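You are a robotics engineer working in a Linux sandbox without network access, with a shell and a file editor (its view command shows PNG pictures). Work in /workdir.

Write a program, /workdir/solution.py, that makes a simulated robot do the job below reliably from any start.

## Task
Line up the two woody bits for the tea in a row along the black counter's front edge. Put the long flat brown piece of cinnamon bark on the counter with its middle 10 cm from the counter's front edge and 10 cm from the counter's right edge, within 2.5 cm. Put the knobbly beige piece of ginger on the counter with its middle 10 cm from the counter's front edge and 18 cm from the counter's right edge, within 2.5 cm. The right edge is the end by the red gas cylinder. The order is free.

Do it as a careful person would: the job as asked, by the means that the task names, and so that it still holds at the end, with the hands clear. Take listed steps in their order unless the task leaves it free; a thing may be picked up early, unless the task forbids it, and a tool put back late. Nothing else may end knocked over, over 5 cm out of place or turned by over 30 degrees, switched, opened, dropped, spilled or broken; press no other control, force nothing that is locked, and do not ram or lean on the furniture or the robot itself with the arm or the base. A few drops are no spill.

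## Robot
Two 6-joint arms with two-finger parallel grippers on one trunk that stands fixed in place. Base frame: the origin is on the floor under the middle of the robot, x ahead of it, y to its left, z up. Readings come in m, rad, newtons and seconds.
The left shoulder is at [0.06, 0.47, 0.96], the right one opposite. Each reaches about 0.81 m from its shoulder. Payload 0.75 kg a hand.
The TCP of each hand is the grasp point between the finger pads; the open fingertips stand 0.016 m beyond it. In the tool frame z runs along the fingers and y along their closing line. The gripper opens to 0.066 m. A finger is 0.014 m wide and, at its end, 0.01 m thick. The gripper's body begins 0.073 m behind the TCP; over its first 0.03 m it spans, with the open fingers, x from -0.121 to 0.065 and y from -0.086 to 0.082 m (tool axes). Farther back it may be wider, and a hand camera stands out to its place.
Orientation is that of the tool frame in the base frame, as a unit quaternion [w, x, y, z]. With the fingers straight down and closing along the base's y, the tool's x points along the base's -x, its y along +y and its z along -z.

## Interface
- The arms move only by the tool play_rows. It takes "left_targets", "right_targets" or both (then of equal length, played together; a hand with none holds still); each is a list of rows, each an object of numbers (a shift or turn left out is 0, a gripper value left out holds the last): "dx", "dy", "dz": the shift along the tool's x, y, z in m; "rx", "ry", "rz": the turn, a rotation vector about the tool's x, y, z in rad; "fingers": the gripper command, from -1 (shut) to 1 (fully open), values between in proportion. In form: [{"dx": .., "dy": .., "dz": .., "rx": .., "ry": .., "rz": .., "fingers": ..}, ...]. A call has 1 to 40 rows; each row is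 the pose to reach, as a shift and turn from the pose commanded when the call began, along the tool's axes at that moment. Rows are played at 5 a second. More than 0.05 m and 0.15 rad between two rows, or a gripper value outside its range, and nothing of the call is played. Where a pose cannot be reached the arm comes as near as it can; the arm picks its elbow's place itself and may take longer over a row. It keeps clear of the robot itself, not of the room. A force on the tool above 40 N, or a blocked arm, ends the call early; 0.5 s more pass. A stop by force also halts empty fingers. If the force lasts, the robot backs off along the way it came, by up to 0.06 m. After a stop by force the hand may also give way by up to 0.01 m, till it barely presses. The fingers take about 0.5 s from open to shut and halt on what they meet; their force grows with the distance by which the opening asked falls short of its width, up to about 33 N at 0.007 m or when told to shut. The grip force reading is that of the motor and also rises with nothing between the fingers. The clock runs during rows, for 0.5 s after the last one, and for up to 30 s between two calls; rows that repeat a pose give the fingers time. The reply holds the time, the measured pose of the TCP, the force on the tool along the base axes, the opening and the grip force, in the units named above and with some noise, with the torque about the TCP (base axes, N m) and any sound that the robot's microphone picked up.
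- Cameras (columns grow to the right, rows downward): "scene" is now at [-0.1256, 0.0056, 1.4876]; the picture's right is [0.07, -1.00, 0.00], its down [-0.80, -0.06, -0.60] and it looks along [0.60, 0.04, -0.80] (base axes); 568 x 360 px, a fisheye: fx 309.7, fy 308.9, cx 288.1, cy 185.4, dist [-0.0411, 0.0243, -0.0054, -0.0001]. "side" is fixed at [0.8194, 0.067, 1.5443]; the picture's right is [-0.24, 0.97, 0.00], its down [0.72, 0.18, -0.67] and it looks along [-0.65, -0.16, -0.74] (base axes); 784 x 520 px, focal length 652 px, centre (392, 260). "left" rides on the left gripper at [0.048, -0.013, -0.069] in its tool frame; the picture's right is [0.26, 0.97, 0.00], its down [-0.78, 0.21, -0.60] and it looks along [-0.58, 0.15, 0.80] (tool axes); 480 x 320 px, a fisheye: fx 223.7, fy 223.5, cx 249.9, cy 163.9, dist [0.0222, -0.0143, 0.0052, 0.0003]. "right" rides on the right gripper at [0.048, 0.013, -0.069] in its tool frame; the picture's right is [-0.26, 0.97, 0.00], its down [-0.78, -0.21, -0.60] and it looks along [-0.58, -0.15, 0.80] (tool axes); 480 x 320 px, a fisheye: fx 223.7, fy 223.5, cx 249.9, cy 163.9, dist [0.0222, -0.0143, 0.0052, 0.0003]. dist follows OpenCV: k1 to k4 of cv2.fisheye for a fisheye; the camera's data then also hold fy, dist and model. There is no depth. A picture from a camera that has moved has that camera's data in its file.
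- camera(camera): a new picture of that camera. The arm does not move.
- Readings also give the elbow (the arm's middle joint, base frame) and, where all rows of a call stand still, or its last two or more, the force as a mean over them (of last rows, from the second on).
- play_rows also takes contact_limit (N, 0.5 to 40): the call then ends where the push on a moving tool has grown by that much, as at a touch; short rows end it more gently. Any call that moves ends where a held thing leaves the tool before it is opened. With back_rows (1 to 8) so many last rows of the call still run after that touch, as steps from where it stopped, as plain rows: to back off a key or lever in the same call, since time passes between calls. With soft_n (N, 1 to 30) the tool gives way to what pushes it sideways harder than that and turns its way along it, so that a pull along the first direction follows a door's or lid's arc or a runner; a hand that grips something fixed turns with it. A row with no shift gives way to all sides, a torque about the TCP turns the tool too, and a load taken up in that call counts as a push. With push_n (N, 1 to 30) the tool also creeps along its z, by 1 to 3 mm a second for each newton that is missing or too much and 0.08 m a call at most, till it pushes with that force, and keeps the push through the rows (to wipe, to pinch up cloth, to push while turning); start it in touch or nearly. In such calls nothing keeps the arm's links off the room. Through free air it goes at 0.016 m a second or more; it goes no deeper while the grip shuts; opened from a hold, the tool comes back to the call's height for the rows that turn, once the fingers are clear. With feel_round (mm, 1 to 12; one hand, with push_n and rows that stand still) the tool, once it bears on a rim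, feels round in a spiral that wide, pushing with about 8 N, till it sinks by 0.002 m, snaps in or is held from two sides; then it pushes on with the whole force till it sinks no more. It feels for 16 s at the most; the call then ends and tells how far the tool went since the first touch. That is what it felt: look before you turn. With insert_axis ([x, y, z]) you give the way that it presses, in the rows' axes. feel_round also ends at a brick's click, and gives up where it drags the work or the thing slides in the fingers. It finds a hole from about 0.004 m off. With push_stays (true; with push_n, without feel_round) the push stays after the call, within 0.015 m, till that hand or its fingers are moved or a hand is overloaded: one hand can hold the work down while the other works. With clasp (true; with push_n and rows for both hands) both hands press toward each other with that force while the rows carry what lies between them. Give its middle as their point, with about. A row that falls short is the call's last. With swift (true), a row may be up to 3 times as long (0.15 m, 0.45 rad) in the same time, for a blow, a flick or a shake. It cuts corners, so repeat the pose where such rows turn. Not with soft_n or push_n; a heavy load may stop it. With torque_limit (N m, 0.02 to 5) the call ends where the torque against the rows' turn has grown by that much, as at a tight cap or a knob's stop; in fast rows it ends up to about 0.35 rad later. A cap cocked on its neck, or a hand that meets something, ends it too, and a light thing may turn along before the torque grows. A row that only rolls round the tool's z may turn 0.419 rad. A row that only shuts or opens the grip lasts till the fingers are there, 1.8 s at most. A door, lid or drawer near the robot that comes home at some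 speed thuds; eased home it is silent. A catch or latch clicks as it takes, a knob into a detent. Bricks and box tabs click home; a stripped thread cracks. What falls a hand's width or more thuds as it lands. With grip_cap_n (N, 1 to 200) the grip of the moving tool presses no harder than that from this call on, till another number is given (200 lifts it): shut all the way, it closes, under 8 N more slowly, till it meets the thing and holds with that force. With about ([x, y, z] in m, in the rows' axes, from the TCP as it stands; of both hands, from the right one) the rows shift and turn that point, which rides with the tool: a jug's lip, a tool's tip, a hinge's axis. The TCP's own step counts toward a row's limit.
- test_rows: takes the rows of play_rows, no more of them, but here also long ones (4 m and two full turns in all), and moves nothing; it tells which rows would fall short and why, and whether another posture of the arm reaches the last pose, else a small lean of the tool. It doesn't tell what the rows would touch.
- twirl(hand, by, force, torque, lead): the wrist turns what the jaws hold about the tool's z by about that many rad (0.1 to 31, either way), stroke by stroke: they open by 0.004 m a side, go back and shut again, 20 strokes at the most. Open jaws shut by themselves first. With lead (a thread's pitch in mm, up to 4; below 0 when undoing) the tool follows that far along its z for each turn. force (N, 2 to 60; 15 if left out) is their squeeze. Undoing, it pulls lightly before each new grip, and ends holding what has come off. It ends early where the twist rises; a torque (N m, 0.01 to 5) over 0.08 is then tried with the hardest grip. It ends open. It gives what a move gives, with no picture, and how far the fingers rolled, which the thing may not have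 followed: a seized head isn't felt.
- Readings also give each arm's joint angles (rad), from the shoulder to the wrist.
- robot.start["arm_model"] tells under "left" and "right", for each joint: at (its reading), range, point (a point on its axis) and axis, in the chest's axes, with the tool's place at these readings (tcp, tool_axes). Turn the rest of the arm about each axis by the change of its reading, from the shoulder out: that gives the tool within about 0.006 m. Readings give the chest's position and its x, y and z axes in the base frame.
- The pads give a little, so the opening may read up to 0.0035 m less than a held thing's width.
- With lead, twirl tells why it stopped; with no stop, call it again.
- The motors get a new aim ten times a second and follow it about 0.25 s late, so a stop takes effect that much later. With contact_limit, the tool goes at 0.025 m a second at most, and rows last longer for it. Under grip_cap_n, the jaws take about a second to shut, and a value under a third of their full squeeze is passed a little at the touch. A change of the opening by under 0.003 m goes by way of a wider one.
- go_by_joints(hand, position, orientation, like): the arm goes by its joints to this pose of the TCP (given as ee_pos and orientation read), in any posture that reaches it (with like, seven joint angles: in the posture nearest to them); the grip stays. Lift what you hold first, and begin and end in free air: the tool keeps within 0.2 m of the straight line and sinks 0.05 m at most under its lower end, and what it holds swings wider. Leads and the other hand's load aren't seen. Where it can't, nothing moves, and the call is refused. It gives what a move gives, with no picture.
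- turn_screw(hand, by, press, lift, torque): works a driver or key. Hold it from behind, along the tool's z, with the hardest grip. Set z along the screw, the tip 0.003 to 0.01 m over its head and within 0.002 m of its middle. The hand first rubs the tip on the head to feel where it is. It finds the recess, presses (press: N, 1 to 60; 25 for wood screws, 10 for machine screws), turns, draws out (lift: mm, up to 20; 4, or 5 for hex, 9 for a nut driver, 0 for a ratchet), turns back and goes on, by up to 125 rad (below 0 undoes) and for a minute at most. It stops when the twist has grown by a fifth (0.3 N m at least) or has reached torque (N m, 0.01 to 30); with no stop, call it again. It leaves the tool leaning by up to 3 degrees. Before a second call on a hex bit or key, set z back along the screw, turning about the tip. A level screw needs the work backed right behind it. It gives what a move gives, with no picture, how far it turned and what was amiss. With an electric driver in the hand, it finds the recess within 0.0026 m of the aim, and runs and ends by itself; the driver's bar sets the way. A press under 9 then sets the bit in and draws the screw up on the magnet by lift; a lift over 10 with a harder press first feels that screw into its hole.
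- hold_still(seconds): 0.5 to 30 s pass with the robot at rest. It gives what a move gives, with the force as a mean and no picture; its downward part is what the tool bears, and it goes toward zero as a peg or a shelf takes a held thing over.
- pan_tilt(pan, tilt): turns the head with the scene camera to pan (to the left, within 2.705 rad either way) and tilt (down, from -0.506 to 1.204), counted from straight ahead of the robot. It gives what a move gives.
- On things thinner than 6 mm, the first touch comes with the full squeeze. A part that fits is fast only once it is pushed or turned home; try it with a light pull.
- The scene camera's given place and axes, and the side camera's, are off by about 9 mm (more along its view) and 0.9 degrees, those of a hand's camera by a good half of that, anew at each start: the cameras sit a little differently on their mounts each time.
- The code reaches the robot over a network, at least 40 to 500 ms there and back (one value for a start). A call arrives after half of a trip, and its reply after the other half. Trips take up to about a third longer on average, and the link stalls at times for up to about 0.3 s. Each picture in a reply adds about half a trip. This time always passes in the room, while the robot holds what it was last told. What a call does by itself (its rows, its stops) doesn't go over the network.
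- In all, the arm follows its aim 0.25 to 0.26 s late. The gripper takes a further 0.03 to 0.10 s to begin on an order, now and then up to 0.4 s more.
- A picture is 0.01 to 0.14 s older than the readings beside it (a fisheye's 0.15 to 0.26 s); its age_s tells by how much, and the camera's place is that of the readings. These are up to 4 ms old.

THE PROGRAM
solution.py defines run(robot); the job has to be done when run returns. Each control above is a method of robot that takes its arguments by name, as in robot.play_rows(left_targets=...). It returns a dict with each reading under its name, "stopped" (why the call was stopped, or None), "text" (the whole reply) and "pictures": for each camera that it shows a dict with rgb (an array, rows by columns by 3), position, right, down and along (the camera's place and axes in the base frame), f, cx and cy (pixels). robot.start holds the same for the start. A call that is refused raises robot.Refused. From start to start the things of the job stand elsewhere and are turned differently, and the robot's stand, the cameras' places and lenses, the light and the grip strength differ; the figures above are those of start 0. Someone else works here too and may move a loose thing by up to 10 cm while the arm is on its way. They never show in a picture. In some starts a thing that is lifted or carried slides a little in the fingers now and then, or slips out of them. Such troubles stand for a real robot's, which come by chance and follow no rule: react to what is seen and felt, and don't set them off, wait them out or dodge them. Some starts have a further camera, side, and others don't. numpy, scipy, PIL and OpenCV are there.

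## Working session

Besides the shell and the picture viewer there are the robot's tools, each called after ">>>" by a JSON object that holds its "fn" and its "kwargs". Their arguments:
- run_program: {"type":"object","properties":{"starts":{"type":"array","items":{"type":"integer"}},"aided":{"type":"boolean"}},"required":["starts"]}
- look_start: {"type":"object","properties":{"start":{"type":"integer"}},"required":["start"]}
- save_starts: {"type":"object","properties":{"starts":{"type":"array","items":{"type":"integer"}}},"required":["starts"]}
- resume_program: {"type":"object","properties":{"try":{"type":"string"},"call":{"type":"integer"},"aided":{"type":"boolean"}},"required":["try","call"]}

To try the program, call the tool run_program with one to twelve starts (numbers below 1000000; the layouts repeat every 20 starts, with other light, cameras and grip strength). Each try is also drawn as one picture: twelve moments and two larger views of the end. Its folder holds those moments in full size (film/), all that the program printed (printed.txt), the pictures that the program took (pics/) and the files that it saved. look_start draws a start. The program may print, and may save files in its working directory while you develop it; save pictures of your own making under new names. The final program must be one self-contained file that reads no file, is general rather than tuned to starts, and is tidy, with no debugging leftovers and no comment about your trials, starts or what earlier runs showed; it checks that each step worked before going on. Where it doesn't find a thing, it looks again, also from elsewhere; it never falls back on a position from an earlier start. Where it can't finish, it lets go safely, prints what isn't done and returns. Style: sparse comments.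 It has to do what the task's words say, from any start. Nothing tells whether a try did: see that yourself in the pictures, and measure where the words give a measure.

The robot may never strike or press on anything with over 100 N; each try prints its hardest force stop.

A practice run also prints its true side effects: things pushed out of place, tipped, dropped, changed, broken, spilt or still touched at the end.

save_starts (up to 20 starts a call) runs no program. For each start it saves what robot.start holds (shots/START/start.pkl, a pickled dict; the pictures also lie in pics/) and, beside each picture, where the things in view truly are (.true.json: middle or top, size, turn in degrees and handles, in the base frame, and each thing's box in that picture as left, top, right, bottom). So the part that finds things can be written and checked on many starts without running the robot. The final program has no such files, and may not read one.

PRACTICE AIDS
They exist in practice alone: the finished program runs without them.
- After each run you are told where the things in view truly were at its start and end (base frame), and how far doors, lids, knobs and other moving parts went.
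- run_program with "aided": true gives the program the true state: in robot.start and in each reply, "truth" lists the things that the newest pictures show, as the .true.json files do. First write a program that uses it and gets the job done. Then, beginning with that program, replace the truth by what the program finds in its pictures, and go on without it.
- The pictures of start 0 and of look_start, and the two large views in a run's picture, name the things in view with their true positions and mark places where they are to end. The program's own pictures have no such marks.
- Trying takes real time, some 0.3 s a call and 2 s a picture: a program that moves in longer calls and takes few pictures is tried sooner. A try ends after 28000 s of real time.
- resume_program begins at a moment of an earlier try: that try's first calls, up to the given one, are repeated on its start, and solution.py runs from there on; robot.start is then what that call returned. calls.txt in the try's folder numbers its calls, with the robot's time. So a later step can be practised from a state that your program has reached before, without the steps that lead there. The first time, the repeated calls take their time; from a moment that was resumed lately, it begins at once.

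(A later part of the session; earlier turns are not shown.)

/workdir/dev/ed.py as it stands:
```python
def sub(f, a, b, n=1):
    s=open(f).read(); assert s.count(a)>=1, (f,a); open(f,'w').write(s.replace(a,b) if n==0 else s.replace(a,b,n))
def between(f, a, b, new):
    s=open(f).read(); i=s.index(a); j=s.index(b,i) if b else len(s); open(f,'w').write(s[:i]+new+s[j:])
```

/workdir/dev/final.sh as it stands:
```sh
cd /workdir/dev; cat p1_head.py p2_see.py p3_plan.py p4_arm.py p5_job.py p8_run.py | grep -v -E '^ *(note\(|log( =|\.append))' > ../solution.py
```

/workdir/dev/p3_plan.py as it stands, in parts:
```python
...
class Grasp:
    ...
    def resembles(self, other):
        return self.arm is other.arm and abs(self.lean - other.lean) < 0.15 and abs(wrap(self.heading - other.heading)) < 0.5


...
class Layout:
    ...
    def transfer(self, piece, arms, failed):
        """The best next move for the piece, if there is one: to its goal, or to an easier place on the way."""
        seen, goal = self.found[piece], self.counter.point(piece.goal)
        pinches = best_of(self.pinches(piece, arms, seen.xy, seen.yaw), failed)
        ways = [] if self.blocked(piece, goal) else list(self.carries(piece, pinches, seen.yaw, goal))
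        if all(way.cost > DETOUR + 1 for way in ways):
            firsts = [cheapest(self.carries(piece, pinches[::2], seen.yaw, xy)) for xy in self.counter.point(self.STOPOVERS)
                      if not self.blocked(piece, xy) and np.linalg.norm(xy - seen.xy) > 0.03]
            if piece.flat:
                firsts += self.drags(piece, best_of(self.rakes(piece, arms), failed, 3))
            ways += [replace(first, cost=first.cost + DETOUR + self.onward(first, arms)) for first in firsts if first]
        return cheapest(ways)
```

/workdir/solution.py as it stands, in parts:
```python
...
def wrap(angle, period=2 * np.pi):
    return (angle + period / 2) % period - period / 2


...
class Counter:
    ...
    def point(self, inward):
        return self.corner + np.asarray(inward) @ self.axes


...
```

```bash
cd /workdir/dev; python - <<'EOF'
from ed import *
sub('p3_plan.py','''        return self.arm is other.arm and abs(self.lean - other.lean) < 0.15 and abs(wrap(self.heading - other.heading)) < 0.5
''','''        return (self.arm is other.arm and abs(self.lean - other.lean) < 0.15
                and abs(wrap(self.heading - other.heading)) < 0.5)
''')
sub('p3_plan.py','''seen.yaw, xy)) for xy in self.counter.point(self.STOPOVERS)
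''','''seen.yaw, xy))
                      for xy in self.counter.point(self.STOPOVERS)
''')
EOF
sh final.sh; cd ..; wc -l solution.py; sed -n '/^class Layout/,$p' solution.py
```

```text
890 solution.py
class Layout:
    """What stands on the counter, in the head camera's coordinates."""

    STOPOVERS = ((0.07, 0.16), (0.07, 0.20), (0.07, 0.24), (0.18, 0.13), (0.19, 0.07))

    def __init__(self, counter, stove):
        self.counter, self.stove = counter, stove
        self.found = {}

    def bare(self, xy):
        """Where the counter's top is open to view."""
        inward = self.counter.inward(xy)
        return (inward.min(-1) > 0.005) & (inward[..., 0] < 0.42) & ~self.stove.hides(inward)

    def miss(self, piece):
        return np.linalg.norm(self.counter.inward(self.found[piece].xy) - piece.goal)

    def others(self, piece):
        return {other: seen for other, seen in self.found.items() if other is not piece}

    def room(self, piece, xy, rot, outline):
        """Distance from the hand, with its tips on the counter at `xy`, to the stove and the other piece."""
        boxes = list(self.stove.boxes)
        for other, seen in self.others(piece).items():
            middle = self.counter.inward(seen.xy)
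            half = np.maximum(np.abs(self.counter.axes @ direction(seen.yaw)) * other.size[0], other.size[1]) / 2
            boxes.append([*(middle - half), *(middle + half), COUNTER_Z + other.size[2]])
        boxes = np.array(boxes)[:, None]
        points = above(xy, 0) + rot.apply(outline)
        flat = self.counter.inward(points[:, :2])
        gaps = np.dstack([np.maximum(boxes[..., :2] - flat, flat - boxes[..., 2:4]), points[:, 2] - boxes[..., 4]])
        return (np.linalg.norm(np.maximum(gaps, 0), axis=-1) + np.minimum(gaps.max(-1), 0)).min()

    def way_round(self, source, target):
        """The corner, if any, that keeps a carried piece off the stove; all as distances from the edges."""
        front, side = self.stove.boxes[0, :2] - 0.06
        if max(source[0], target[0]) < front or max(source[1], target[1]) < side:
            return []
        return [np.minimum(source, target) if (source[0] - target[0]) * (source[1] - target[1]) < 0
                else (min(source[0], target[0]), max(source[1], target[1]))]

    def clearance(self, piece, grasp, xy):
        """The hand's room when it comes down at `xy`; below zero if it cannot."""
        rot = grasp.rot
        raised = above(xy - grasp.stand_off * direction(grasp.heading), 0.13)
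        if grasp.arm.reaches(above(xy, 0.08), rot) and grasp.arm.reaches(raised, rot):
            return self.room(piece, xy, rot, hand_outline(grasp.opening))
        return -1.0

    def _effort(self, piece, grasp, xy):
        room = self.clearance(piece, grasp, xy)
        if room < 0.003:
            return np.inf
        return (800 * max(MARGIN - room, 0) + 30 * max(2.5 * MARGIN - room, 0)
                + grasp.arm.strain(above(xy, 0.06), grasp.rot))

    def pinches(self, piece, arms, xy, yaw, leans=range(0, 36, 5)):
        """Ways to take the piece, each with its cost."""
        length, width = piece.size[:2]
        for arm, turn, lean in product(arms, range(0, 360, 10), leans):
            endwise = abs(wrap(turn, 180)) > 45
            askew = abs(wrap(turn - 90 * endwise, 180))
            if not piece.flat:
                cost = 0.03 * lean + 0.08 * max(lean - 10, 0) + 0.12 * max(lean - 20, 0) + 0.06 * askew + 2.5 * endwise
            elif endwise:
                continue
            else:    # a leaning pinch tends to roll the bark over
                cost = 0.2 * lean + 12 * (lean > 10) + 0.1 * askew + 0.01 * askew ** 2
            span = length if endwise else min(length, width + 0.0004 * askew)
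            grasp = Grasp(arm, wrap(yaw + np.radians(turn)), np.radians(lean), span + 0.024)
            cost += self._effort(piece, grasp, xy)
            if cost < np.inf:
                yield cost, grasp

    def rakes(self, piece, arms):
        """Ways to set the fingers down behind the piece or, for want of room, on it; each with its cost."""
        seen = self.found[piece]
        for arm, side, askew, lean, on_it in product(arms, (-90, 90), range(-30, 31, 10), range(5, 36, 5), (0, 1)):
            heading = wrap(seen.yaw + np.radians(side + askew))
            beyond = 0.007 if on_it else 0.018 + 0.015 * np.tan(np.radians(abs(askew)))
            grasp = Grasp(arm, heading, np.radians(lean), 0.062, beyond)
            cost = self._effort(piece, grasp, seen.xy + beyond * direction(heading))
            if cost < np.inf:
                yield cost + 0.04 * lean + 0.12 * max(lean - 10, 0) + 0.003 * askew ** 2 + 5 * on_it, grasp

    def blocked(self, piece, xy):
        return any(np.linalg.norm(other.xy - xy) < 0.048 for other in self.others(piece).values())

    def carries(self, piece, pinches, yaw, target):
        """Ways to set the piece down at `target` after one of these pinches."""
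        for (cost, grasp), turn, tip in product(pinches, range(-90, 91, 15), range(0, 21, 4)):
            rot = hand_rotation(grasp.heading + np.radians(turn), grasp.lean + np.radians(tip))
            if not grasp.arm.reaches(above(target, CARRY + 0.02), rot):
                continue
            room = self.room(piece, target, rot, hand_outline(grasp.opening))
            if room > 0:
                more = 0.2 * tip + 0.01 * abs(turn) + 300 * max(2 * MARGIN - room, 0)
                more += grasp.arm.strain(above(target, CARRY), rot)
                yield Transfer(cost + more, piece, grasp, target, yaw + np.radians(turn), rot)

    def drags(self, piece, rakes):
        """Ways to rake the piece out to where a level hand has room for it."""
        for cost, grasp in rakes:
            for pull in np.arange(0.03, 0.11, 0.015):
                target = self.found[piece].xy - pull * direction(grasp.heading)
                if self.counter.inward(target).min() < 0.055 or self._effort(piece, grasp, target) > cost + 3:
                    break
                yield Transfer(cost + 3 * pull, piece, grasp, target, grasp.heading + np.pi / 2)

    def onward(self, first, arms):
        """What it will cost to get on to the goal after a first move."""
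        pinches = best_of(self.pinches(first.piece, arms, first.target, first.yaw, (0, 10, 20)), count=1)
        last = cheapest(self.carries(first.piece, pinches, first.yaw, self.counter.point(first.piece.goal)))
        return min([cost + 6 for cost, _ in pinches] + [last.cost if last else 20])

    def transfer(self, piece, arms, failed):
        """The best next move for the piece, if there is one: to its goal, or to an easier place on the way."""
        seen, goal = self.found[piece], self.counter.point(piece.goal)
        pinches = best_of(self.pinches(piece, arms, seen.xy, seen.yaw), failed)
        ways = [] if self.blocked(piece, goal) else list(self.carries(piece, pinches, seen.yaw, goal))
        if all(way.cost > DETOUR + 1 for way in ways):
            firsts = [cheapest(self.carries(piece, pinches[::2], seen.yaw, xy))
                      for xy in self.counter.point(self.STOPOVERS)
                      if not self.blocked(piece, xy) and np.linalg.norm(xy - seen.xy) > 0.03]
            if piece.flat:
                firsts += self.drags(piece, best_of(self.rakes(piece, arms), failed, 3))
            ways += [replace(first, cost=first.cost + DETOUR + self.onward(first, arms)) for first in firsts if first]
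        return cheapest(ways)


# ---------------------------------------------------------------- moving

class Arm:
    """One arm, steered by the point between its fingertips."""

    def __init__(self, robot, side):
        self.robot, self.side = robot, side
        self.shoulder = np.add(robot.start["chest position"], robot.start["arm_model"][side]["point"][1])
        self.camera_shift = np.zeros(3)
        self.tilt = Rotation.identity()    # from the hand's rotation as read to the true one
        self.offset = np.zeros(2)          # from the head camera's coordinates to this arm's
        self.parked = self.holding = self.calibrated = False
        self._read(robot.start)

    def _read(self, reply):
        self.rot = Rotation.from_quat(np.roll(reply[self.side + "_orientation"], -1))
        self.tip = np.array(reply[self.side + "_ee_pos"]) + self.rot.apply([0, 0, TIP])
        self.width = reply[self.side + "_width"]
        self.load = reply[self.side + "_wrist_force"][2]

    def _posture(self, tip, rot):
        """The wrist centre as seen from the shoulder, and the hand's twist against the arm."""
        out = tip - rot.apply([0, 0, WRIST]) - self.shoulder
        ahead = rot.apply([-1, 0, 0])
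        return out, abs(wrap(np.arctan2(ahead[1], ahead[0]) - np.arctan2(out[1], out[0])))

    def strain(self, tip, rot):
        out, twist = self._posture(tip, rot)
        return 70 * max(np.linalg.norm(out) - EASY_REACH, 0) + 0.3 * twist

    def reaches(self, tip, rot):
        out, twist = self._posture(tip, rot)
        return np.linalg.norm(out) < REACH and np.linalg.norm(out[:2]) > NEAREST[self.side] and twist < 2.0

    def play(self, rows, **options):
        reply = self.robot.play_rows(**{self.side + "_targets": rows}, **options)
        self._read(reply)
        if reply["stopped"]:
            raise Trouble(reply["stopped"])

    def _rows(self, tip, rot, step):
        shift = self.rot.inv().apply(tip - self.tip)
        turn = np.zeros(3) if rot is None else (self.rot.inv() * self.tilt.inv() * rot).as_rotvec()
        count = int(min(max(np.linalg.norm(shift) / step, np.linalg.norm(turn) / 0.12) + 1, 39))
        rows = []
        for share in np.arange(1, count + 1) / count:
            swing = np.array([0, 0, TIP]) - Rotation.from_rotvec(turn * share).apply([0, 0, TIP])
            values = np.concatenate([shift * share + swing, turn * share])
            rows.append(dict(zip(("dx", "dy", "dz", "rx", "ry", "rz"), map(float, values))))
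        return rows + rows[-1:]

    def move(self, tip, rot=None, step=0.03, within=0.02):
        """Go straight to a pose, in stages where it nears the counter, and again if friction left the hand short."""
        self.parked = False
        while COUNTER_Z + 0.55 * min(self.tip[2] - COUNTER_Z, 0.12) > tip[2]:
            height = self.tip[2]
            self.play(self._rows(above(tip, 0.6 * (height - COUNTER_Z)), rot, step))
            if self.tip[2] > height - 0.001:
                break
        for _ in range(3):
            self.play(self._rows(tip, rot, step))
            if np.linalg.norm(tip - self.tip) < within:
                return
        if np.linalg.norm(tip - self.tip) > 0.025:
            raise Trouble(f"the {self.side} arm does not get to its place")

    def rise(self, height, rot=None):
        if self.tip[2] < COUNTER_Z + height:
            self.move(above(self.tip, height), rot, step=0.015, within=0.006)

    def nudge(self, shift):
        self.play(self._rows(self.tip + shift, None, 0.01))

    def touch_down(self, xy):
        """Lower the fingertips until they stall on the counter, then take the load off them."""
        self.move(above(xy, 0.018), step=0.008)
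        lag, drag = 0.0, max(self.load, 4)
        for _ in range(40):
            height = self.tip[2]
            if height < COUNTER_Z - 0.02:
                break
            self.nudge(np.append((xy - self.tip[:2]) * (0.0 if lag else 0.4), -STEP))
            sunk = height - self.tip[2]
            if sunk > 0.5 * STEP:
                lag, drag = 0.0, self.load
                continue
            lag += STEP - sunk
            if lag > 1.4 * STEP and self.load > max(drag, 4) + 6:
                self.nudge(UP * min(lag + STEP, 0.008))
                return
        raise Trouble(f"the {self.side} hand does not find the counter")

    def fingers(self, opening, **options):
        self.play([{"fingers": float(np.clip(2 * opening / JAWS - 1, -1, 1))}] * 3, **options)

    def look(self):
        view = View(self.robot.camera(camera=self.side)["pictures"][self.side])
        view.origin = self.tip + self.tilt.apply(view.origin + self.rot.apply(self.camera_shift) - self.tip)
        view.axes = self.tilt.apply(view.axes)
        return view

    def sight(self, piece, near, radius, floor=FLOOR, bare=None):
        """The piece as the hand's camera sees it, and the line of sight as the arm reads it."""
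        z = floor + piece.seen_at
        for _ in range(2):
            view = self.look()
            span = radius + 0.045
            plan = Plan(view, near - span, near + span, z, 0.0007)
            spots = warm_spots(plan, bare(plan.xy) if bare else plan.seen)
            seen = best_match(piece, [spot for spot in spots if np.linalg.norm(spot.xy - near) < radius])
            if seen:
                camera, ray = self.tilt.inv().apply([view.origin - self.tip, np.append(seen.xy, z) - view.origin])
                return seen, (self.tip, self.tip + camera, ray)
        raise Trouble(f"the {self.side} hand does not see the {piece.name}")

    def locate(self, piece, near, radius, over, heights, rot, looks, bare=None):
        """Sight the piece from two heights; with the earlier `looks`, that tells how the hand truly stands."""
        for height in heights:
            self.move(above(over, height), rot, step=0.02)
            seen, look = self.sight(piece, near, radius, bare=bare)
            looks.append(look)
            near, radius, over, bare = seen.xy, 0.025, self.tip[:2], None
        tilt, places = reconcile(looks, FLOOR + piece.seen_at)
        if np.ptp(places, axis=0).max() > 0.008 or tilt.magnitude() > 0.35:
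            raise Trouble(f"the {piece.name} has moved")
        turn, self.tilt = (tilt * self.tilt.inv()).as_rotvec(), tilt
        seen.xy, seen.yaw = places[-1], seen.yaw + turn[2]
        return seen, turn[:2]

    def drag(self, shift):
        """Slide the fingertips over the counter."""
        self.play(self._rows(self.tip + np.append(shift, -0.003), None, 0.004))

    def grip(self, piece):
        self.fingers(0, grip_cap_n=GRIP_N)
        self.holding = True
        self.check_hold(piece)

    def check_hold(self, piece):
        self.holding = self.width > 0.4 * piece.size[1]
        if not self.holding:
            raise Trouble(f"the {piece.name} is not in the fingers")

    def set_down(self):
        """Lower whatever is still in the fingers onto the counter."""
        if self.holding:
            self.fingers(0)
            if self.width > 0.003:
                self.touch_down(self.tip[:2])

    def let_go(self):
        self.holding = False
        for _ in range(2):
            self.fingers(self.width + 0.008)
        self.rise(0.05)

    def park(self):
        """Out of the head camera's view, with the fingers towards the back wall."""
        if self.parked:
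            return
        if self.tip[2] < COUNTER_Z + 0.13:
            inward = self.shoulder[:2] - self.tip[:2]
            self.rise(0.05)
            self.move(above(self.tip[:2] + 0.05 * inward, 0.14))
        self.move(np.array([0.49, 0.72 * self.shoulder[1], 1.09]), hand_rotation(0, np.radians(55)), step=0.04)
        self.parked = True

    def calibrate(self):
        """Place the hand's camera by where it sees the shut fingertips."""
        self.fingers(0)
        view = self.look()
        edge = self.tip + self.rot.apply([0.007, 0, 0])
        guess = view.project(edge)
        outward = view.project(edge + self.rot.apply([0, 0, 0.005])) - guess
        apex = finger_apex(view, guess, outward / np.linalg.norm(outward))
        if apex is not None:
            line = edge - view.origin
            self.camera_shift = self.rot.inv().apply(line - view.ray(apex) * np.linalg.norm(line))
        self.calibrated = True


# ---------------------------------------------------------------- the job

class Job:
    HEAD_POSES = ((0.05, 0.92), (-0.25, 1.05), (0.35, 0.85))
    VANTAGES = ((0.14, 0.14), (0.30, 0.13), (0.12, 0.38), (0.12, 0.58))
    ROUNDS = 16

    def __init__(self, robot):
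        self.robot = robot
        self.arms = (Arm(robot, "right"), Arm(robot, "left"))
        self.layout = None
        self.failed = {piece: [] for piece in PIECES}
        self.moves = dict.fromkeys(PIECES, 0)
        self.mishaps = (Trouble, robot.Refused)

    def overlook(self, pan, tilt):
        self.robot.pan_tilt(pan=pan, tilt=tilt)
        self.robot.hold_still(seconds=0.5)
        view = View(self.robot.camera(camera="scene")["pictures"]["scene"])
        counter = Counter(view)
        layout = Layout(counter, Stove(view, counter))
        for piece in PIECES:
            plan = Plan(view, counter.corner - 0.05, counter.corner + (0.48, 0.7), COUNTER_Z + piece.seen_at, 0.0015)
            seen = best_match(piece, warm_spots(plan, layout.bare(plan.xy)))
            if seen:
                layout.found[piece] = seen
        return layout

    def hunt(self, piece):
        """Look for the piece from nearer by, with the hands' cameras."""
        rot, back = hand_rotation(0, 0.2), np.array([0.05, 0])
        for xy in self.layout.counter.point(self.VANTAGES):
            arm = min(self.arms, key=lambda arm: abs(arm.shoulder[1] - xy[1]))
            with suppress(Trouble):
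                arm.fingers(JAWS)
                arm.move(above(xy - back, 0.2), rot)
                near = arm.sight(piece, xy, 0.16, bare=self.layout.bare)[0].xy
                seen = arm.locate(piece, near, 0.04, near - back, (0.2, 0.14), rot, [])[0]
                self.layout.found[piece] = replace(seen, xy=seen.xy - arm.offset)
            arm.park()
            if piece in self.layout.found:
                return

    def survey(self):
        """Find the counter, the stove and the pieces, with both hands out of the way."""
        self.layout = None
        for arm in self.arms:
            arm.park()
            if not arm.calibrated:
                arm.calibrate()
        for pose in self.HEAD_POSES:
            try:
                layout = self.overlook(*pose)
            except Trouble as trouble:
                print(trouble)
                continue
            if self.layout is None or len(layout.found) > len(self.layout.found):
                self.layout = layout
            if len(layout.found) == len(PIECES):
                return
        if self.layout is None:
            raise Trouble("the counter was not found")
        for piece in PIECES:
            if piece not in self.layout.found:
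                self.hunt(piece)

    def square_up(self, piece, planned, seen):
        """The planned grasp, turned to the piece as the hand's camera sees it."""
        arm, expected = planned.arm, self.layout.found[piece]
        shift = seen.xy - expected.xy - arm.offset
        turned = wrap(seen.yaw - expected.yaw, np.pi)
        if np.linalg.norm(shift) > 0.042 or (piece.flat and abs(turned) > 0.35):
            arm.offset = arm.offset + 0.25 * shift
            raise Trouble(f"the {piece.name} has moved")
        grasp = replace(planned, heading=planned.heading + np.clip(turned, -0.6, 0.6))
        return grasp if piece.flat or self.layout.clearance(piece, grasp, expected.xy) > MARGIN else planned

    def line_up(self, piece, planned):
        """Bring the level hand just over the piece; gives the piece's place and the grasp."""
        arm, looks = planned.arm, []
        xy = self.layout.found[piece].xy + arm.offset
        over = xy - planned.stand_off * direction(planned.heading)
        arm.fingers(max(planned.opening, 0.045))
        arm.move(above(over, 0.15), planned.rot)
        seen = arm.locate(piece, xy, 0.07, over, (0.13, 0.085), planned.rot, looks)[0]
        grasp = self.square_up(piece, planned, seen)
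        for _ in range(3):
            over = seen.xy - 0.08 * grasp.lean ** 2 * direction(grasp.heading)
            seen, turn = arm.locate(piece, seen.xy, 0.035, over, (0.075, 0.035), grasp.rot, looks)
            if piece.flat:
                grasp = self.square_up(piece, planned, seen)
            if abs(turn @ direction(grasp.heading)) < 0.045 and np.linalg.norm(turn) < 0.09:
                break
        else:
            raise Trouble(f"the {arm.side} hand does not come level")
        arm.fingers(grasp.opening)
        arm.move(above(seen.xy, piece.size[2] + 0.017), grasp.rot, step=0.01)
        return arm.sight(piece, seen.xy, 0.015)[0].xy, grasp

    def straddle(self, piece, planned, slack):
        """Set the open fingers down on both sides of the piece; gives its place and the hand's direction."""
        arm = planned.arm
        xy, grasp = self.line_up(piece, planned)
        ahead, aside = direction(grasp.heading), direction(grasp.heading + np.pi / 2)
        lead = (0.01 if piece.flat else 0.007) * grasp.lean    # a leaning pad meets the counter with its rear corner
        for _ in range(3):
            arm.touch_down(xy + lead * ahead)
            with suppress(Trouble):
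                xy = arm.sight(piece, xy, 0.02, floor=arm.tip[2] - 0.007 * grasp.lean)[0].xy
            off = xy - arm.tip[:2]
            if abs(off @ ahead + lead) < slack and abs(off @ aside) < 0.005:
                arm.offset = xy - self.layout.found[piece].xy
                return xy, ahead
            arm.rise(piece.size[2] + 0.017)
        raise Trouble(f"the fingers do not come down round the {piece.name}")

    def rake(self, transfer):
        piece, arm = transfer.piece, transfer.grasp.arm
        pull = np.linalg.norm(transfer.target - self.layout.found[piece].xy)
        xy, ahead = self.straddle(piece, transfer.grasp, 0.02)
        arm.rise(0.018)
        arm.fingers(0.014)
        arm.touch_down(xy + transfer.grasp.beyond * ahead)
        arm.drag(-(pull + transfer.grasp.beyond - 0.01) * ahead)
        arm.nudge(np.append(0.006 * ahead, 0.008))
        arm.rise(0.05)

    def carry(self, transfer):
        piece, arm, counter = transfer.piece, transfer.grasp.arm, self.layout.counter
        source = counter.inward(self.layout.found[piece].xy)
        xy, ahead = self.straddle(piece, transfer.grasp, 0.007 if piece.flat else 0.004)
        held_ahead = (xy - arm.tip[:2]) @ ahead
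        arm.grip(piece)
        arm.nudge(0.008 * UP)
        arm.rise(CARRY)
        arm.check_hold(piece)
        ahead = transfer.release.apply([-1, 0, 0])[:2]
        spot = transfer.target + arm.offset - held_ahead * ahead / np.linalg.norm(ahead)
        for corner in self.layout.way_round(source, counter.inward(transfer.target)):
            arm.move(above(counter.point(corner) + arm.offset, CARRY), step=0.015)
        arm.move(above(spot, CARRY), transfer.release, step=0.015, within=0.008)
        arm.check_hold(piece)
        arm.touch_down(spot)
        arm.check_hold(piece)
        arm.let_go()

    def perform(self, transfer):
        try:
            (self.rake if transfer.release is None else self.carry)(transfer)
        except self.mishaps:
            self.failed[transfer.piece].append(transfer.grasp)
            raise
        self.moves[transfer.piece] += 1

    def withdraw(self):
        """Set down what is held, open the fingers and take the hands away."""
        for arm in self.arms:
            if not arm.parked:
                for step in (arm.set_down, arm.let_go, arm.park):
                    with suppress(*self.mishaps):
                        step()

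    def astray(self):
        """The pieces that were found, but not near enough to their goals."""
        return [piece for piece in self.layout.found
                if self.layout.miss(piece) > (AIM if self.moves[piece] < 5 else ENOUGH)]

    def choose(self):
        """The next move: for the first piece whose goal is free and which is not too hard to get at."""
        layout = self.layout
        ways = []
        for piece in sorted(self.astray(), key=lambda piece: layout.blocked(piece, layout.counter.point(piece.goal))):
            ways.append(layout.transfer(piece, self.arms, self.failed[piece]))
            if ways[-1] and ways[-1].cost < 15:
                break
        return cheapest(filter(None, ways))

    def work(self):
        """Look, make one move, and look again, until both pieces are seen in their places."""
        for _ in range(self.ROUNDS):
            try:
                self.survey()
                transfer = self.choose()
                if transfer is None:
                    return
                self.perform(transfer)
            except self.mishaps as mishap:
                print(f"{mishap}; looking again")
                self.withdraw()
        with suppress(*self.mishaps):
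            self.survey()

    def report(self):
        for piece in PIECES:
            if self.layout is None or piece not in self.layout.found:
                print(f"Not done: the {piece.name} was not found.")
            elif self.layout.miss(piece) > TOLERANCE:
                print(f"Not done: the {piece.name} lies {100 * self.layout.miss(piece):.1f} cm from its place.")
            else:
                print(f"The {piece.name} lies {100 * self.layout.miss(piece):.1f} cm from its place.")


def run(robot):
    job = Job(robot)
    job.work()
    job.report()
```

```bash
cd /workdir; ls; ls dev; wc -l solution.py; sed -n 1,330p solution.py
```

```text
dev
out
pics
runs
shots
solution.py
start0
a1.py
a10.py
a11.py
a2.py
a3.py
a4.py
a5.py
a6.py
a7.py
a8.py
a9.py
b1.py
b2.py
b3.py
b4.py
b5.py
build.sh
e1.py
e2.py
e3.py
e4.py
ed.py
final.sh
geo.py
lib0.py
mont.py
notes.txt
old
p1_head.py
p2_see.py
p3_plan.py
p4_arm.py
p5_job.py
p8_run.py
p9_dev.py
show.py
summ.py
x1.py
x2.py
890 solution.py
"""Line up the cinnamon bark and the ginger along the counter's front edge."""
from contextlib import suppress
from dataclasses import dataclass, replace
from functools import cached_property, lru_cache
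from itertools import product
from operator import attrgetter, itemgetter

import cv2
import numpy as np
from scipy import ndimage
from scipy.optimize import least_squares
from scipy.spatial.transform import Rotation

COUNTER_Z = 0.85
FLOOR = 0.852         # the counter by the arms' readings
SLAB = 0.018          # depth of the counter's front face
BEVEL = 0.002
STEEL_Z, BURNER_Z = 0.935, 0.95
TIP = 0.016           # fingertips beyond the TCP
JAWS = 0.066
WRIST = 0.216         # wrist centre behind the fingertips
REACH = 0.592         # shoulder to wrist centre, short of a straight elbow
EASY_REACH = 0.545    # farther out, friction makes the arm lurch
NEAREST = {"left": 0.24, "right": 0.28}    # to the wrist centre, level; the right elbow has a wall behind it
GRIP_N = 8
CARRY = 0.035
STEP = 0.002          # when feeling for the counter
MARGIN = 0.012        # least room between the hand and other things
DETOUR = 2            # planning cost of a second move
AIM, ENOUGH, TOLERANCE = 0.012, 0.017, 0.025
UP = np.array([0.0, 0.0, 1.0])
FINGERS_DOWN = Rotation.from_euler("y", np.pi)


@dataclass(frozen=True)
class Piece:
    name: str
    goal: tuple       # from the front edge, from the right edge
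    size: tuple
    hue: tuple        # range of (G - B) / (R - B)
    lengths: tuple    # ranges of its outline in a picture
    widths: tuple
    seen_at: float    # height of that outline

    @property
    def flat(self):
        return self.size[2] < 0.006


CINNAMON = Piece("cinnamon", (0.10, 0.10), (0.042, 0.009, 0.003), (0.15, 0.52), (0.030, 0.056), (0.003, 0.018), 0.003)
GINGER = Piece("ginger", (0.10, 0.18), (0.027, 0.021, 0.014), (0.48, 0.9), (0.016, 0.042), (0.011, 0.032), 0.007)
PIECES = (CINNAMON, GINGER)


class Trouble(Exception):
    """A step did not work."""


def above(xy, height):
    return np.array([xy[0], xy[1], COUNTER_Z + height])


def direction(angle):
    return np.array([np.cos(angle), np.sin(angle)])


def wrap(angle, period=2 * np.pi):
    return (angle + period / 2) % period - period / 2


# ---------------------------------------------------------------- seeing

class View:
    """A fisheye picture and its camera."""

    def __init__(self, picture):
        self.rgb = np.asarray(picture["rgb"], np.float32)
        self.origin = np.array(picture["position"], float)
        self.axes = np.array([picture["right"], picture["down"], picture["along"]], float)
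        self.focal = np.array([picture["f"], picture.get("fy", picture["f"])])
        self.centre = np.array([picture["cx"], picture["cy"]])
        self.dist = np.array(picture.get("dist", np.zeros(4)), float)

    def _stretch(self, angle):
        return 1 + sum(k * angle ** (2 * i + 2) for i, k in enumerate(self.dist))

    def project(self, points):
        local = (np.asarray(points) - self.origin) @ self.axes.T
        radius = np.hypot(local[..., 0], local[..., 1]) + 1e-12
        angle = np.arctan2(radius, local[..., 2])
        scale = angle * self._stretch(angle) / radius
        return self.centre + self.focal * local[..., :2] * scale[..., None]

    def ray(self, pixel):
        flat = (np.asarray(pixel, float) - self.centre) / self.focal
        radius = angle = np.linalg.norm(flat) + 1e-12
        for _ in range(8):
            angle = radius / self._stretch(angle)
        return np.append(np.sin(angle) * flat / radius, np.cos(angle)) @ self.axes


class Plan:
    """A view laid onto a level plane (rows along x, columns along y)."""

    def __init__(self, view, low, high, z, step):
        self.step = step
        self.xy = np.stack(np.meshgrid(np.arange(low[0], high[0], step),
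                                       np.arange(low[1], high[1], step), indexing="ij"), -1)
        uv = view.project(np.dstack([self.xy, np.full(self.xy.shape[:2], z)])).astype(np.float32)
        rgb = cv2.remap(cv2.GaussianBlur(view.rgb, (0, 0), 0.6), uv[..., 0], uv[..., 1], cv2.INTER_LINEAR)
        size = np.array(view.rgb.shape[1::-1])
        self.seen = np.all((uv > 1) & (uv < size - 2), -1)
        self.grey = rgb.mean(-1)
        self.tint = rgb[..., :2] - rgb[..., 2:]

    def own_tint(self, region):
        """R - B and G - B, less what the stone and its glare have at the same brightness."""
        grey, tint = self.grey[region][::5], self.tint[region][::5]
        basis = np.column_stack([np.ones_like(grey), grey])
        miss = tint - np.median(tint, 0)
        for softness in (20, 12, 8, 6, 6):
            weighted = basis.T / (1 + (miss ** 2).sum(1) / softness ** 2) ** 2
            fit = np.linalg.solve(weighted @ basis + np.diag([1e-3, 30 * weighted[0].sum()]), weighted @ tint)
            miss = tint - basis @ fit
        return self.tint - fit[0] - self.grey[..., None] * fit[1]


@dataclass
class Sighting:
    xy: np.ndarray
    yaw: float
    length: float
    width: float
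    hue: float
    strength: float


def warm_spots(plan, region, reach=0.045):
    """Small spots that are redder than the stone around them."""
    region = region & plan.seen
    if region.sum() < 500:
        return []
    tint = plan.own_tint(region)
    warm = np.where(region, np.maximum(tint[..., 0], 0), 0).astype(np.float32)
    side = int(reach / plan.step) | 1
    relief = warm - cv2.morphologyEx(warm, cv2.MORPH_OPEN, np.ones((side, side), np.uint8))
    left = cv2.GaussianBlur(relief, (0, 0), 0.0015 / plan.step)
    rim = max(2, int(0.004 / plan.step))
    spots = []
    for _ in range(12):
        peak = np.unravel_index(left.argmax(), left.shape)
        level = left[peak]
        if level < 8:
            break
        mask = None
        for _ in range(3):
            labels = ndimage.label(relief > min(0.5 * level, 0.99 * relief[peak]))[0]
            mask = labels == labels[peak]
            level = np.percentile(relief[mask], 60)
        mask = ndimage.binary_fill_holes(mask)
        distance = cv2.distanceTransform((~mask).astype(np.uint8), cv2.DIST_L2, 3)
        fresh = left[mask].min() >= 0
        left[distance <= rim] = -1
        ring = (distance > rim) & (distance <= 2 * rim)
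        if not fresh or mask.sum() < 8 or not ring.any() or not plan.seen[distance <= 2].all():
            continue
        points = plan.xy[mask]
        spread, axes = np.linalg.eigh(np.cov(points.T))
        red, green = tint[mask].mean(0)
        spots.append(Sighting(points.mean(0), np.arctan2(axes[1, 1], axes[0, 1]),
                              np.sqrt(12 * spread[1]), np.sqrt(12 * max(spread[0], 0)),
                              green / max(red, 1),
                              np.median(warm[mask]) - np.percentile(warm[ring], 80)))
    return spots


def best_match(piece, spots):
    def fits(spot):
        ranges = ((spot.hue, piece.hue), (spot.length, piece.lengths), (spot.width, piece.widths))
        return (spot.strength > 7 and all(low <= value <= high for value, (low, high) in ranges)
                and (spot.length > 2.1 * spot.width) == piece.flat)
    return max(filter(fits, spots), key=lambda spot: spot.strength, default=None)


def reconcile(looks, z):
    """The turn of the hand that best makes its sightings agree, and where they then meet the plane."""
    tips, origins, rays = np.array(looks).transpose(1, 0, 2)

    def places(angles):
        turn = Rotation.from_rotvec(angles)
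        starts, lines = tips + turn.apply(origins - tips), turn.apply(rays)
        return (starts + lines * ((z - starts[:, 2]) / lines[:, 2])[:, None])[:, :2]

    def misfit(angles):
        found = places(angles)
        return np.append((found - found.mean(0)) / 0.0007, angles / (0.07, 0.07, 0.12))

    angles = least_squares(misfit, np.zeros(3)).x
    return Rotation.from_rotvec(angles), places(angles)


def finger_apex(view, guess, outward):
    """The pixel where the shut fingers end, against a lighter wall; None if unclear."""
    grey = cv2.GaussianBlur(view.rgb.mean(-1), (0, 0), 0.8)
    offset = np.dstack(np.meshgrid(np.arange(grey.shape[1]), np.arange(grey.shape[0]))) - guess
    near = np.linalg.norm(offset, axis=-1) < 55
    wall, finger = np.median(grey[near & (offset @ outward > 10)]), np.percentile(grey[near], 5)
    dark = ndimage.binary_opening(near & (grey < (wall + finger) / 2), np.ones((2, 2)))
    if wall < 1.6 * finger or not dark.any():
        return None
    labels = ndimage.label(dark)[0]
    points = offset[labels == np.bincount(labels[dark]).argmax()]
    ahead = points @ outward
    apex = points[ahead > ahead.max() - 1.5].mean(0)
    return guess + apex if np.linalg.norm(apex) < 35 else None


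def strongest_line(edge, along, across, slopes):
    """The line across = offset + slope * along that gathers most of `edge` (along x across)."""
    rows = np.arange(len(along))
    step = across[1] - across[0]
    best = (-np.inf, 0.0, 0.0)
    for slope in slopes:
        columns = np.arange(len(across))[None] + (slope * (along - along.mean()) / step)[:, None]
        score = ndimage.map_coordinates(edge, [np.broadcast_to(rows[:, None], columns.shape), columns],
                                        order=1).mean(0)
        k = score.argmax()
        if score[k] > best[0]:
            best = (score[k], across[k] - slope * along.mean(), slope)
    return best


class Counter:
    """The counter's front right corner, from its outline against the cabinet and the cylinder."""

    def __init__(self, view):
        plan = Plan(view, (0.08, -0.40), (0.62, 0.45), COUNTER_Z, 0.001)
        xs, ys = plan.xy[:, 0, 0], plan.xy[0, :, 1]
        redness = np.clip(plan.tint[..., 0] / (plan.grey + 15), 0, 0.9)
        inside = ndimage.minimum_filter(plan.seen, 15)
        to_front, to_right = (-ndimage.gaussian_filter(redness, 2.5, order=order) * inside
                              for order in ((1, 0), (0, 1)))

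        span, depth = (ys > -0.10) & (ys < 0.35), xs < 0.42
        firm, front, slope = strongest_line(to_front[depth][:, span].T[::3], ys[span][::3], xs[depth],
                                            np.arange(-0.2, 0.2, 0.004))
        start = front - 0.2 * slope
        span, depth = (xs > start + 0.02) & (xs < start + 0.2), ys < 0.1
        firm_too, right, lean = strongest_line(to_right[span][:, depth][::2], xs[span][::2], ys[depth],
                                               np.arange(-0.03, 0.031, 0.005) - slope)
        if min(firm, firm_too) < 0.008:
            raise Trouble("the counter's edges are not to be seen")
        # What shows against the cabinet is the lower edge of the slab's face.
        front += (front - view.origin[0]) * SLAB / (view.origin[2] - COUNTER_Z)
        self.corner = np.linalg.solve([[1, -slope], [-lean, 1]], [front, right]) + BEVEL
        turn = -np.arctan(slope)
        self.axes = np.array([[np.cos(turn), np.sin(turn)], [-np.sin(turn), np.cos(turn)]])

    def inward(self, xy):
        """Distances from the front edge and from the right edge."""
        return (np.asarray(xy) - self.corner) @ self.axes.T

    def point(self, inward):
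        return self.corner + np.asarray(inward) @ self.axes


class Stove:
    """Boxes round the gas stove, placed by the front right corner of its steel top."""

    PARTS = np.array([[0.0, -0.005, 0.360, 0.590, 0.940],     # body: x, y from; x, y to; top
                      [-0.011, 0.148, 0.010, 0.192, 0.925],   # knobs
                      [-0.004, 0.418, 0.020, 0.462, 0.925],
                      [0.086, 0.055, 0.290, 0.520, 0.975]])   # pan supports

    def __init__(self, view, counter):
        guess = self._burner(view, counter) - (0.172, 0.157) @ counter.axes
        plan = Plan(view, guess - 0.04, guess + 0.18, STEEL_Z, 0.001)
        xs, ys = plan.xy[:, 0, 0], plan.xy[0, :, 1]
        to_front, to_right = (ndimage.gaussian_filter(np.log(plan.grey + 10), 2.5, order=order)
                              for order in ((1, 0), (0, 1)))
        across, along, slopes = slice(0, 80), slice(70, None, 2), np.arange(-0.12, 0.121, 0.01)
        firm, front, slope = strongest_line(to_front[across, along].T, ys[along], xs[across], slopes)
        firm_too, right, lean = strongest_line(to_right[along, across], xs[along], ys[across], slopes)
        corner = np.linalg.solve([[1, -slope], [-lean, 1]], [front, right])
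        self.corner = counter.inward(corner if min(firm, firm_too) > 0.02 else guess)
        self.boxes = self.PARTS + np.append(np.tile(self.corner, 2), 0)

    @staticmethod
    def _burner(view, counter):
        """The right one of the two brass burners."""
        plan = Plan(view, counter.point((0.2, 0.15)), counter.point((0.55, 0.75)), BURNER_Z, 0.002)
        brass = ndimage.gaussian_filter((plan.tint[..., 1] - 0.2 * plan.tint[..., 0]) / (plan.grey + 20), 3)
        discs, ground = (cv2.morphologyEx(brass, cv2.MORPH_OPEN, cv2.getStructuringElement(cv2.MORPH_ELLIPSE, size))
                         for size in ((19, 19), (45, 45)))
        score = discs - ground
        if score.max() < 0.04:
            raise Trouble("the stove is not to be seen")
        burner = plan.xy.reshape(-1, 2)[score.argmax()]
        twin = np.linalg.norm(plan.xy - burner + 0.27 * counter.axes[1], axis=-1) < 0.04
        if (score * twin).max() > 0.5 * score.max():
            burner = plan.xy[twin].mean(0)
        for _ in range(3):
            near = np.linalg.norm(plan.xy - burner, axis=-1) < 0.04
            burner = np.average(plan.xy[near], 0, (brass - ground)[near] ** 2)
        return burner

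    def hides(self, inward):
        return np.all(inward > self.boxes[0, :2] + 0.012, -1)


# ---------------------------------------------------------------- planning

def hand_rotation(heading, lean):
    """Fingers down, leaning out towards `heading`, and closing across it."""
    return Rotation.from_euler("ZY", [heading, -lean]) * FINGERS_DOWN


@lru_cache
def hand_outline(opening):
    """Points on the fingers, rail, camera and bracket, in tool axes from the fingertips."""
    points = []
    for back in np.linspace(0, 0.085, 10):
        half, outer = min(0.007 + 0.4 * back, 0.034), opening / 2 + min(0.01 + 0.33 * back, 0.03)
        points += product((-half, 0, half), (-outer, -opening / 2, opening / 2, outer), [-back])
    points += product(np.linspace(-0.04, 0.04, 5), np.linspace(-0.082, 0.082, 12), (-0.089, -0.11))
    points += product((0.048, 0.065), (-0.022, 0, 0.022), (-0.075, -0.095))
    points += product((-0.07, -0.095, -0.121), (-0.025, 0, 0.025), [-0.112])
    return np.array(points)
```

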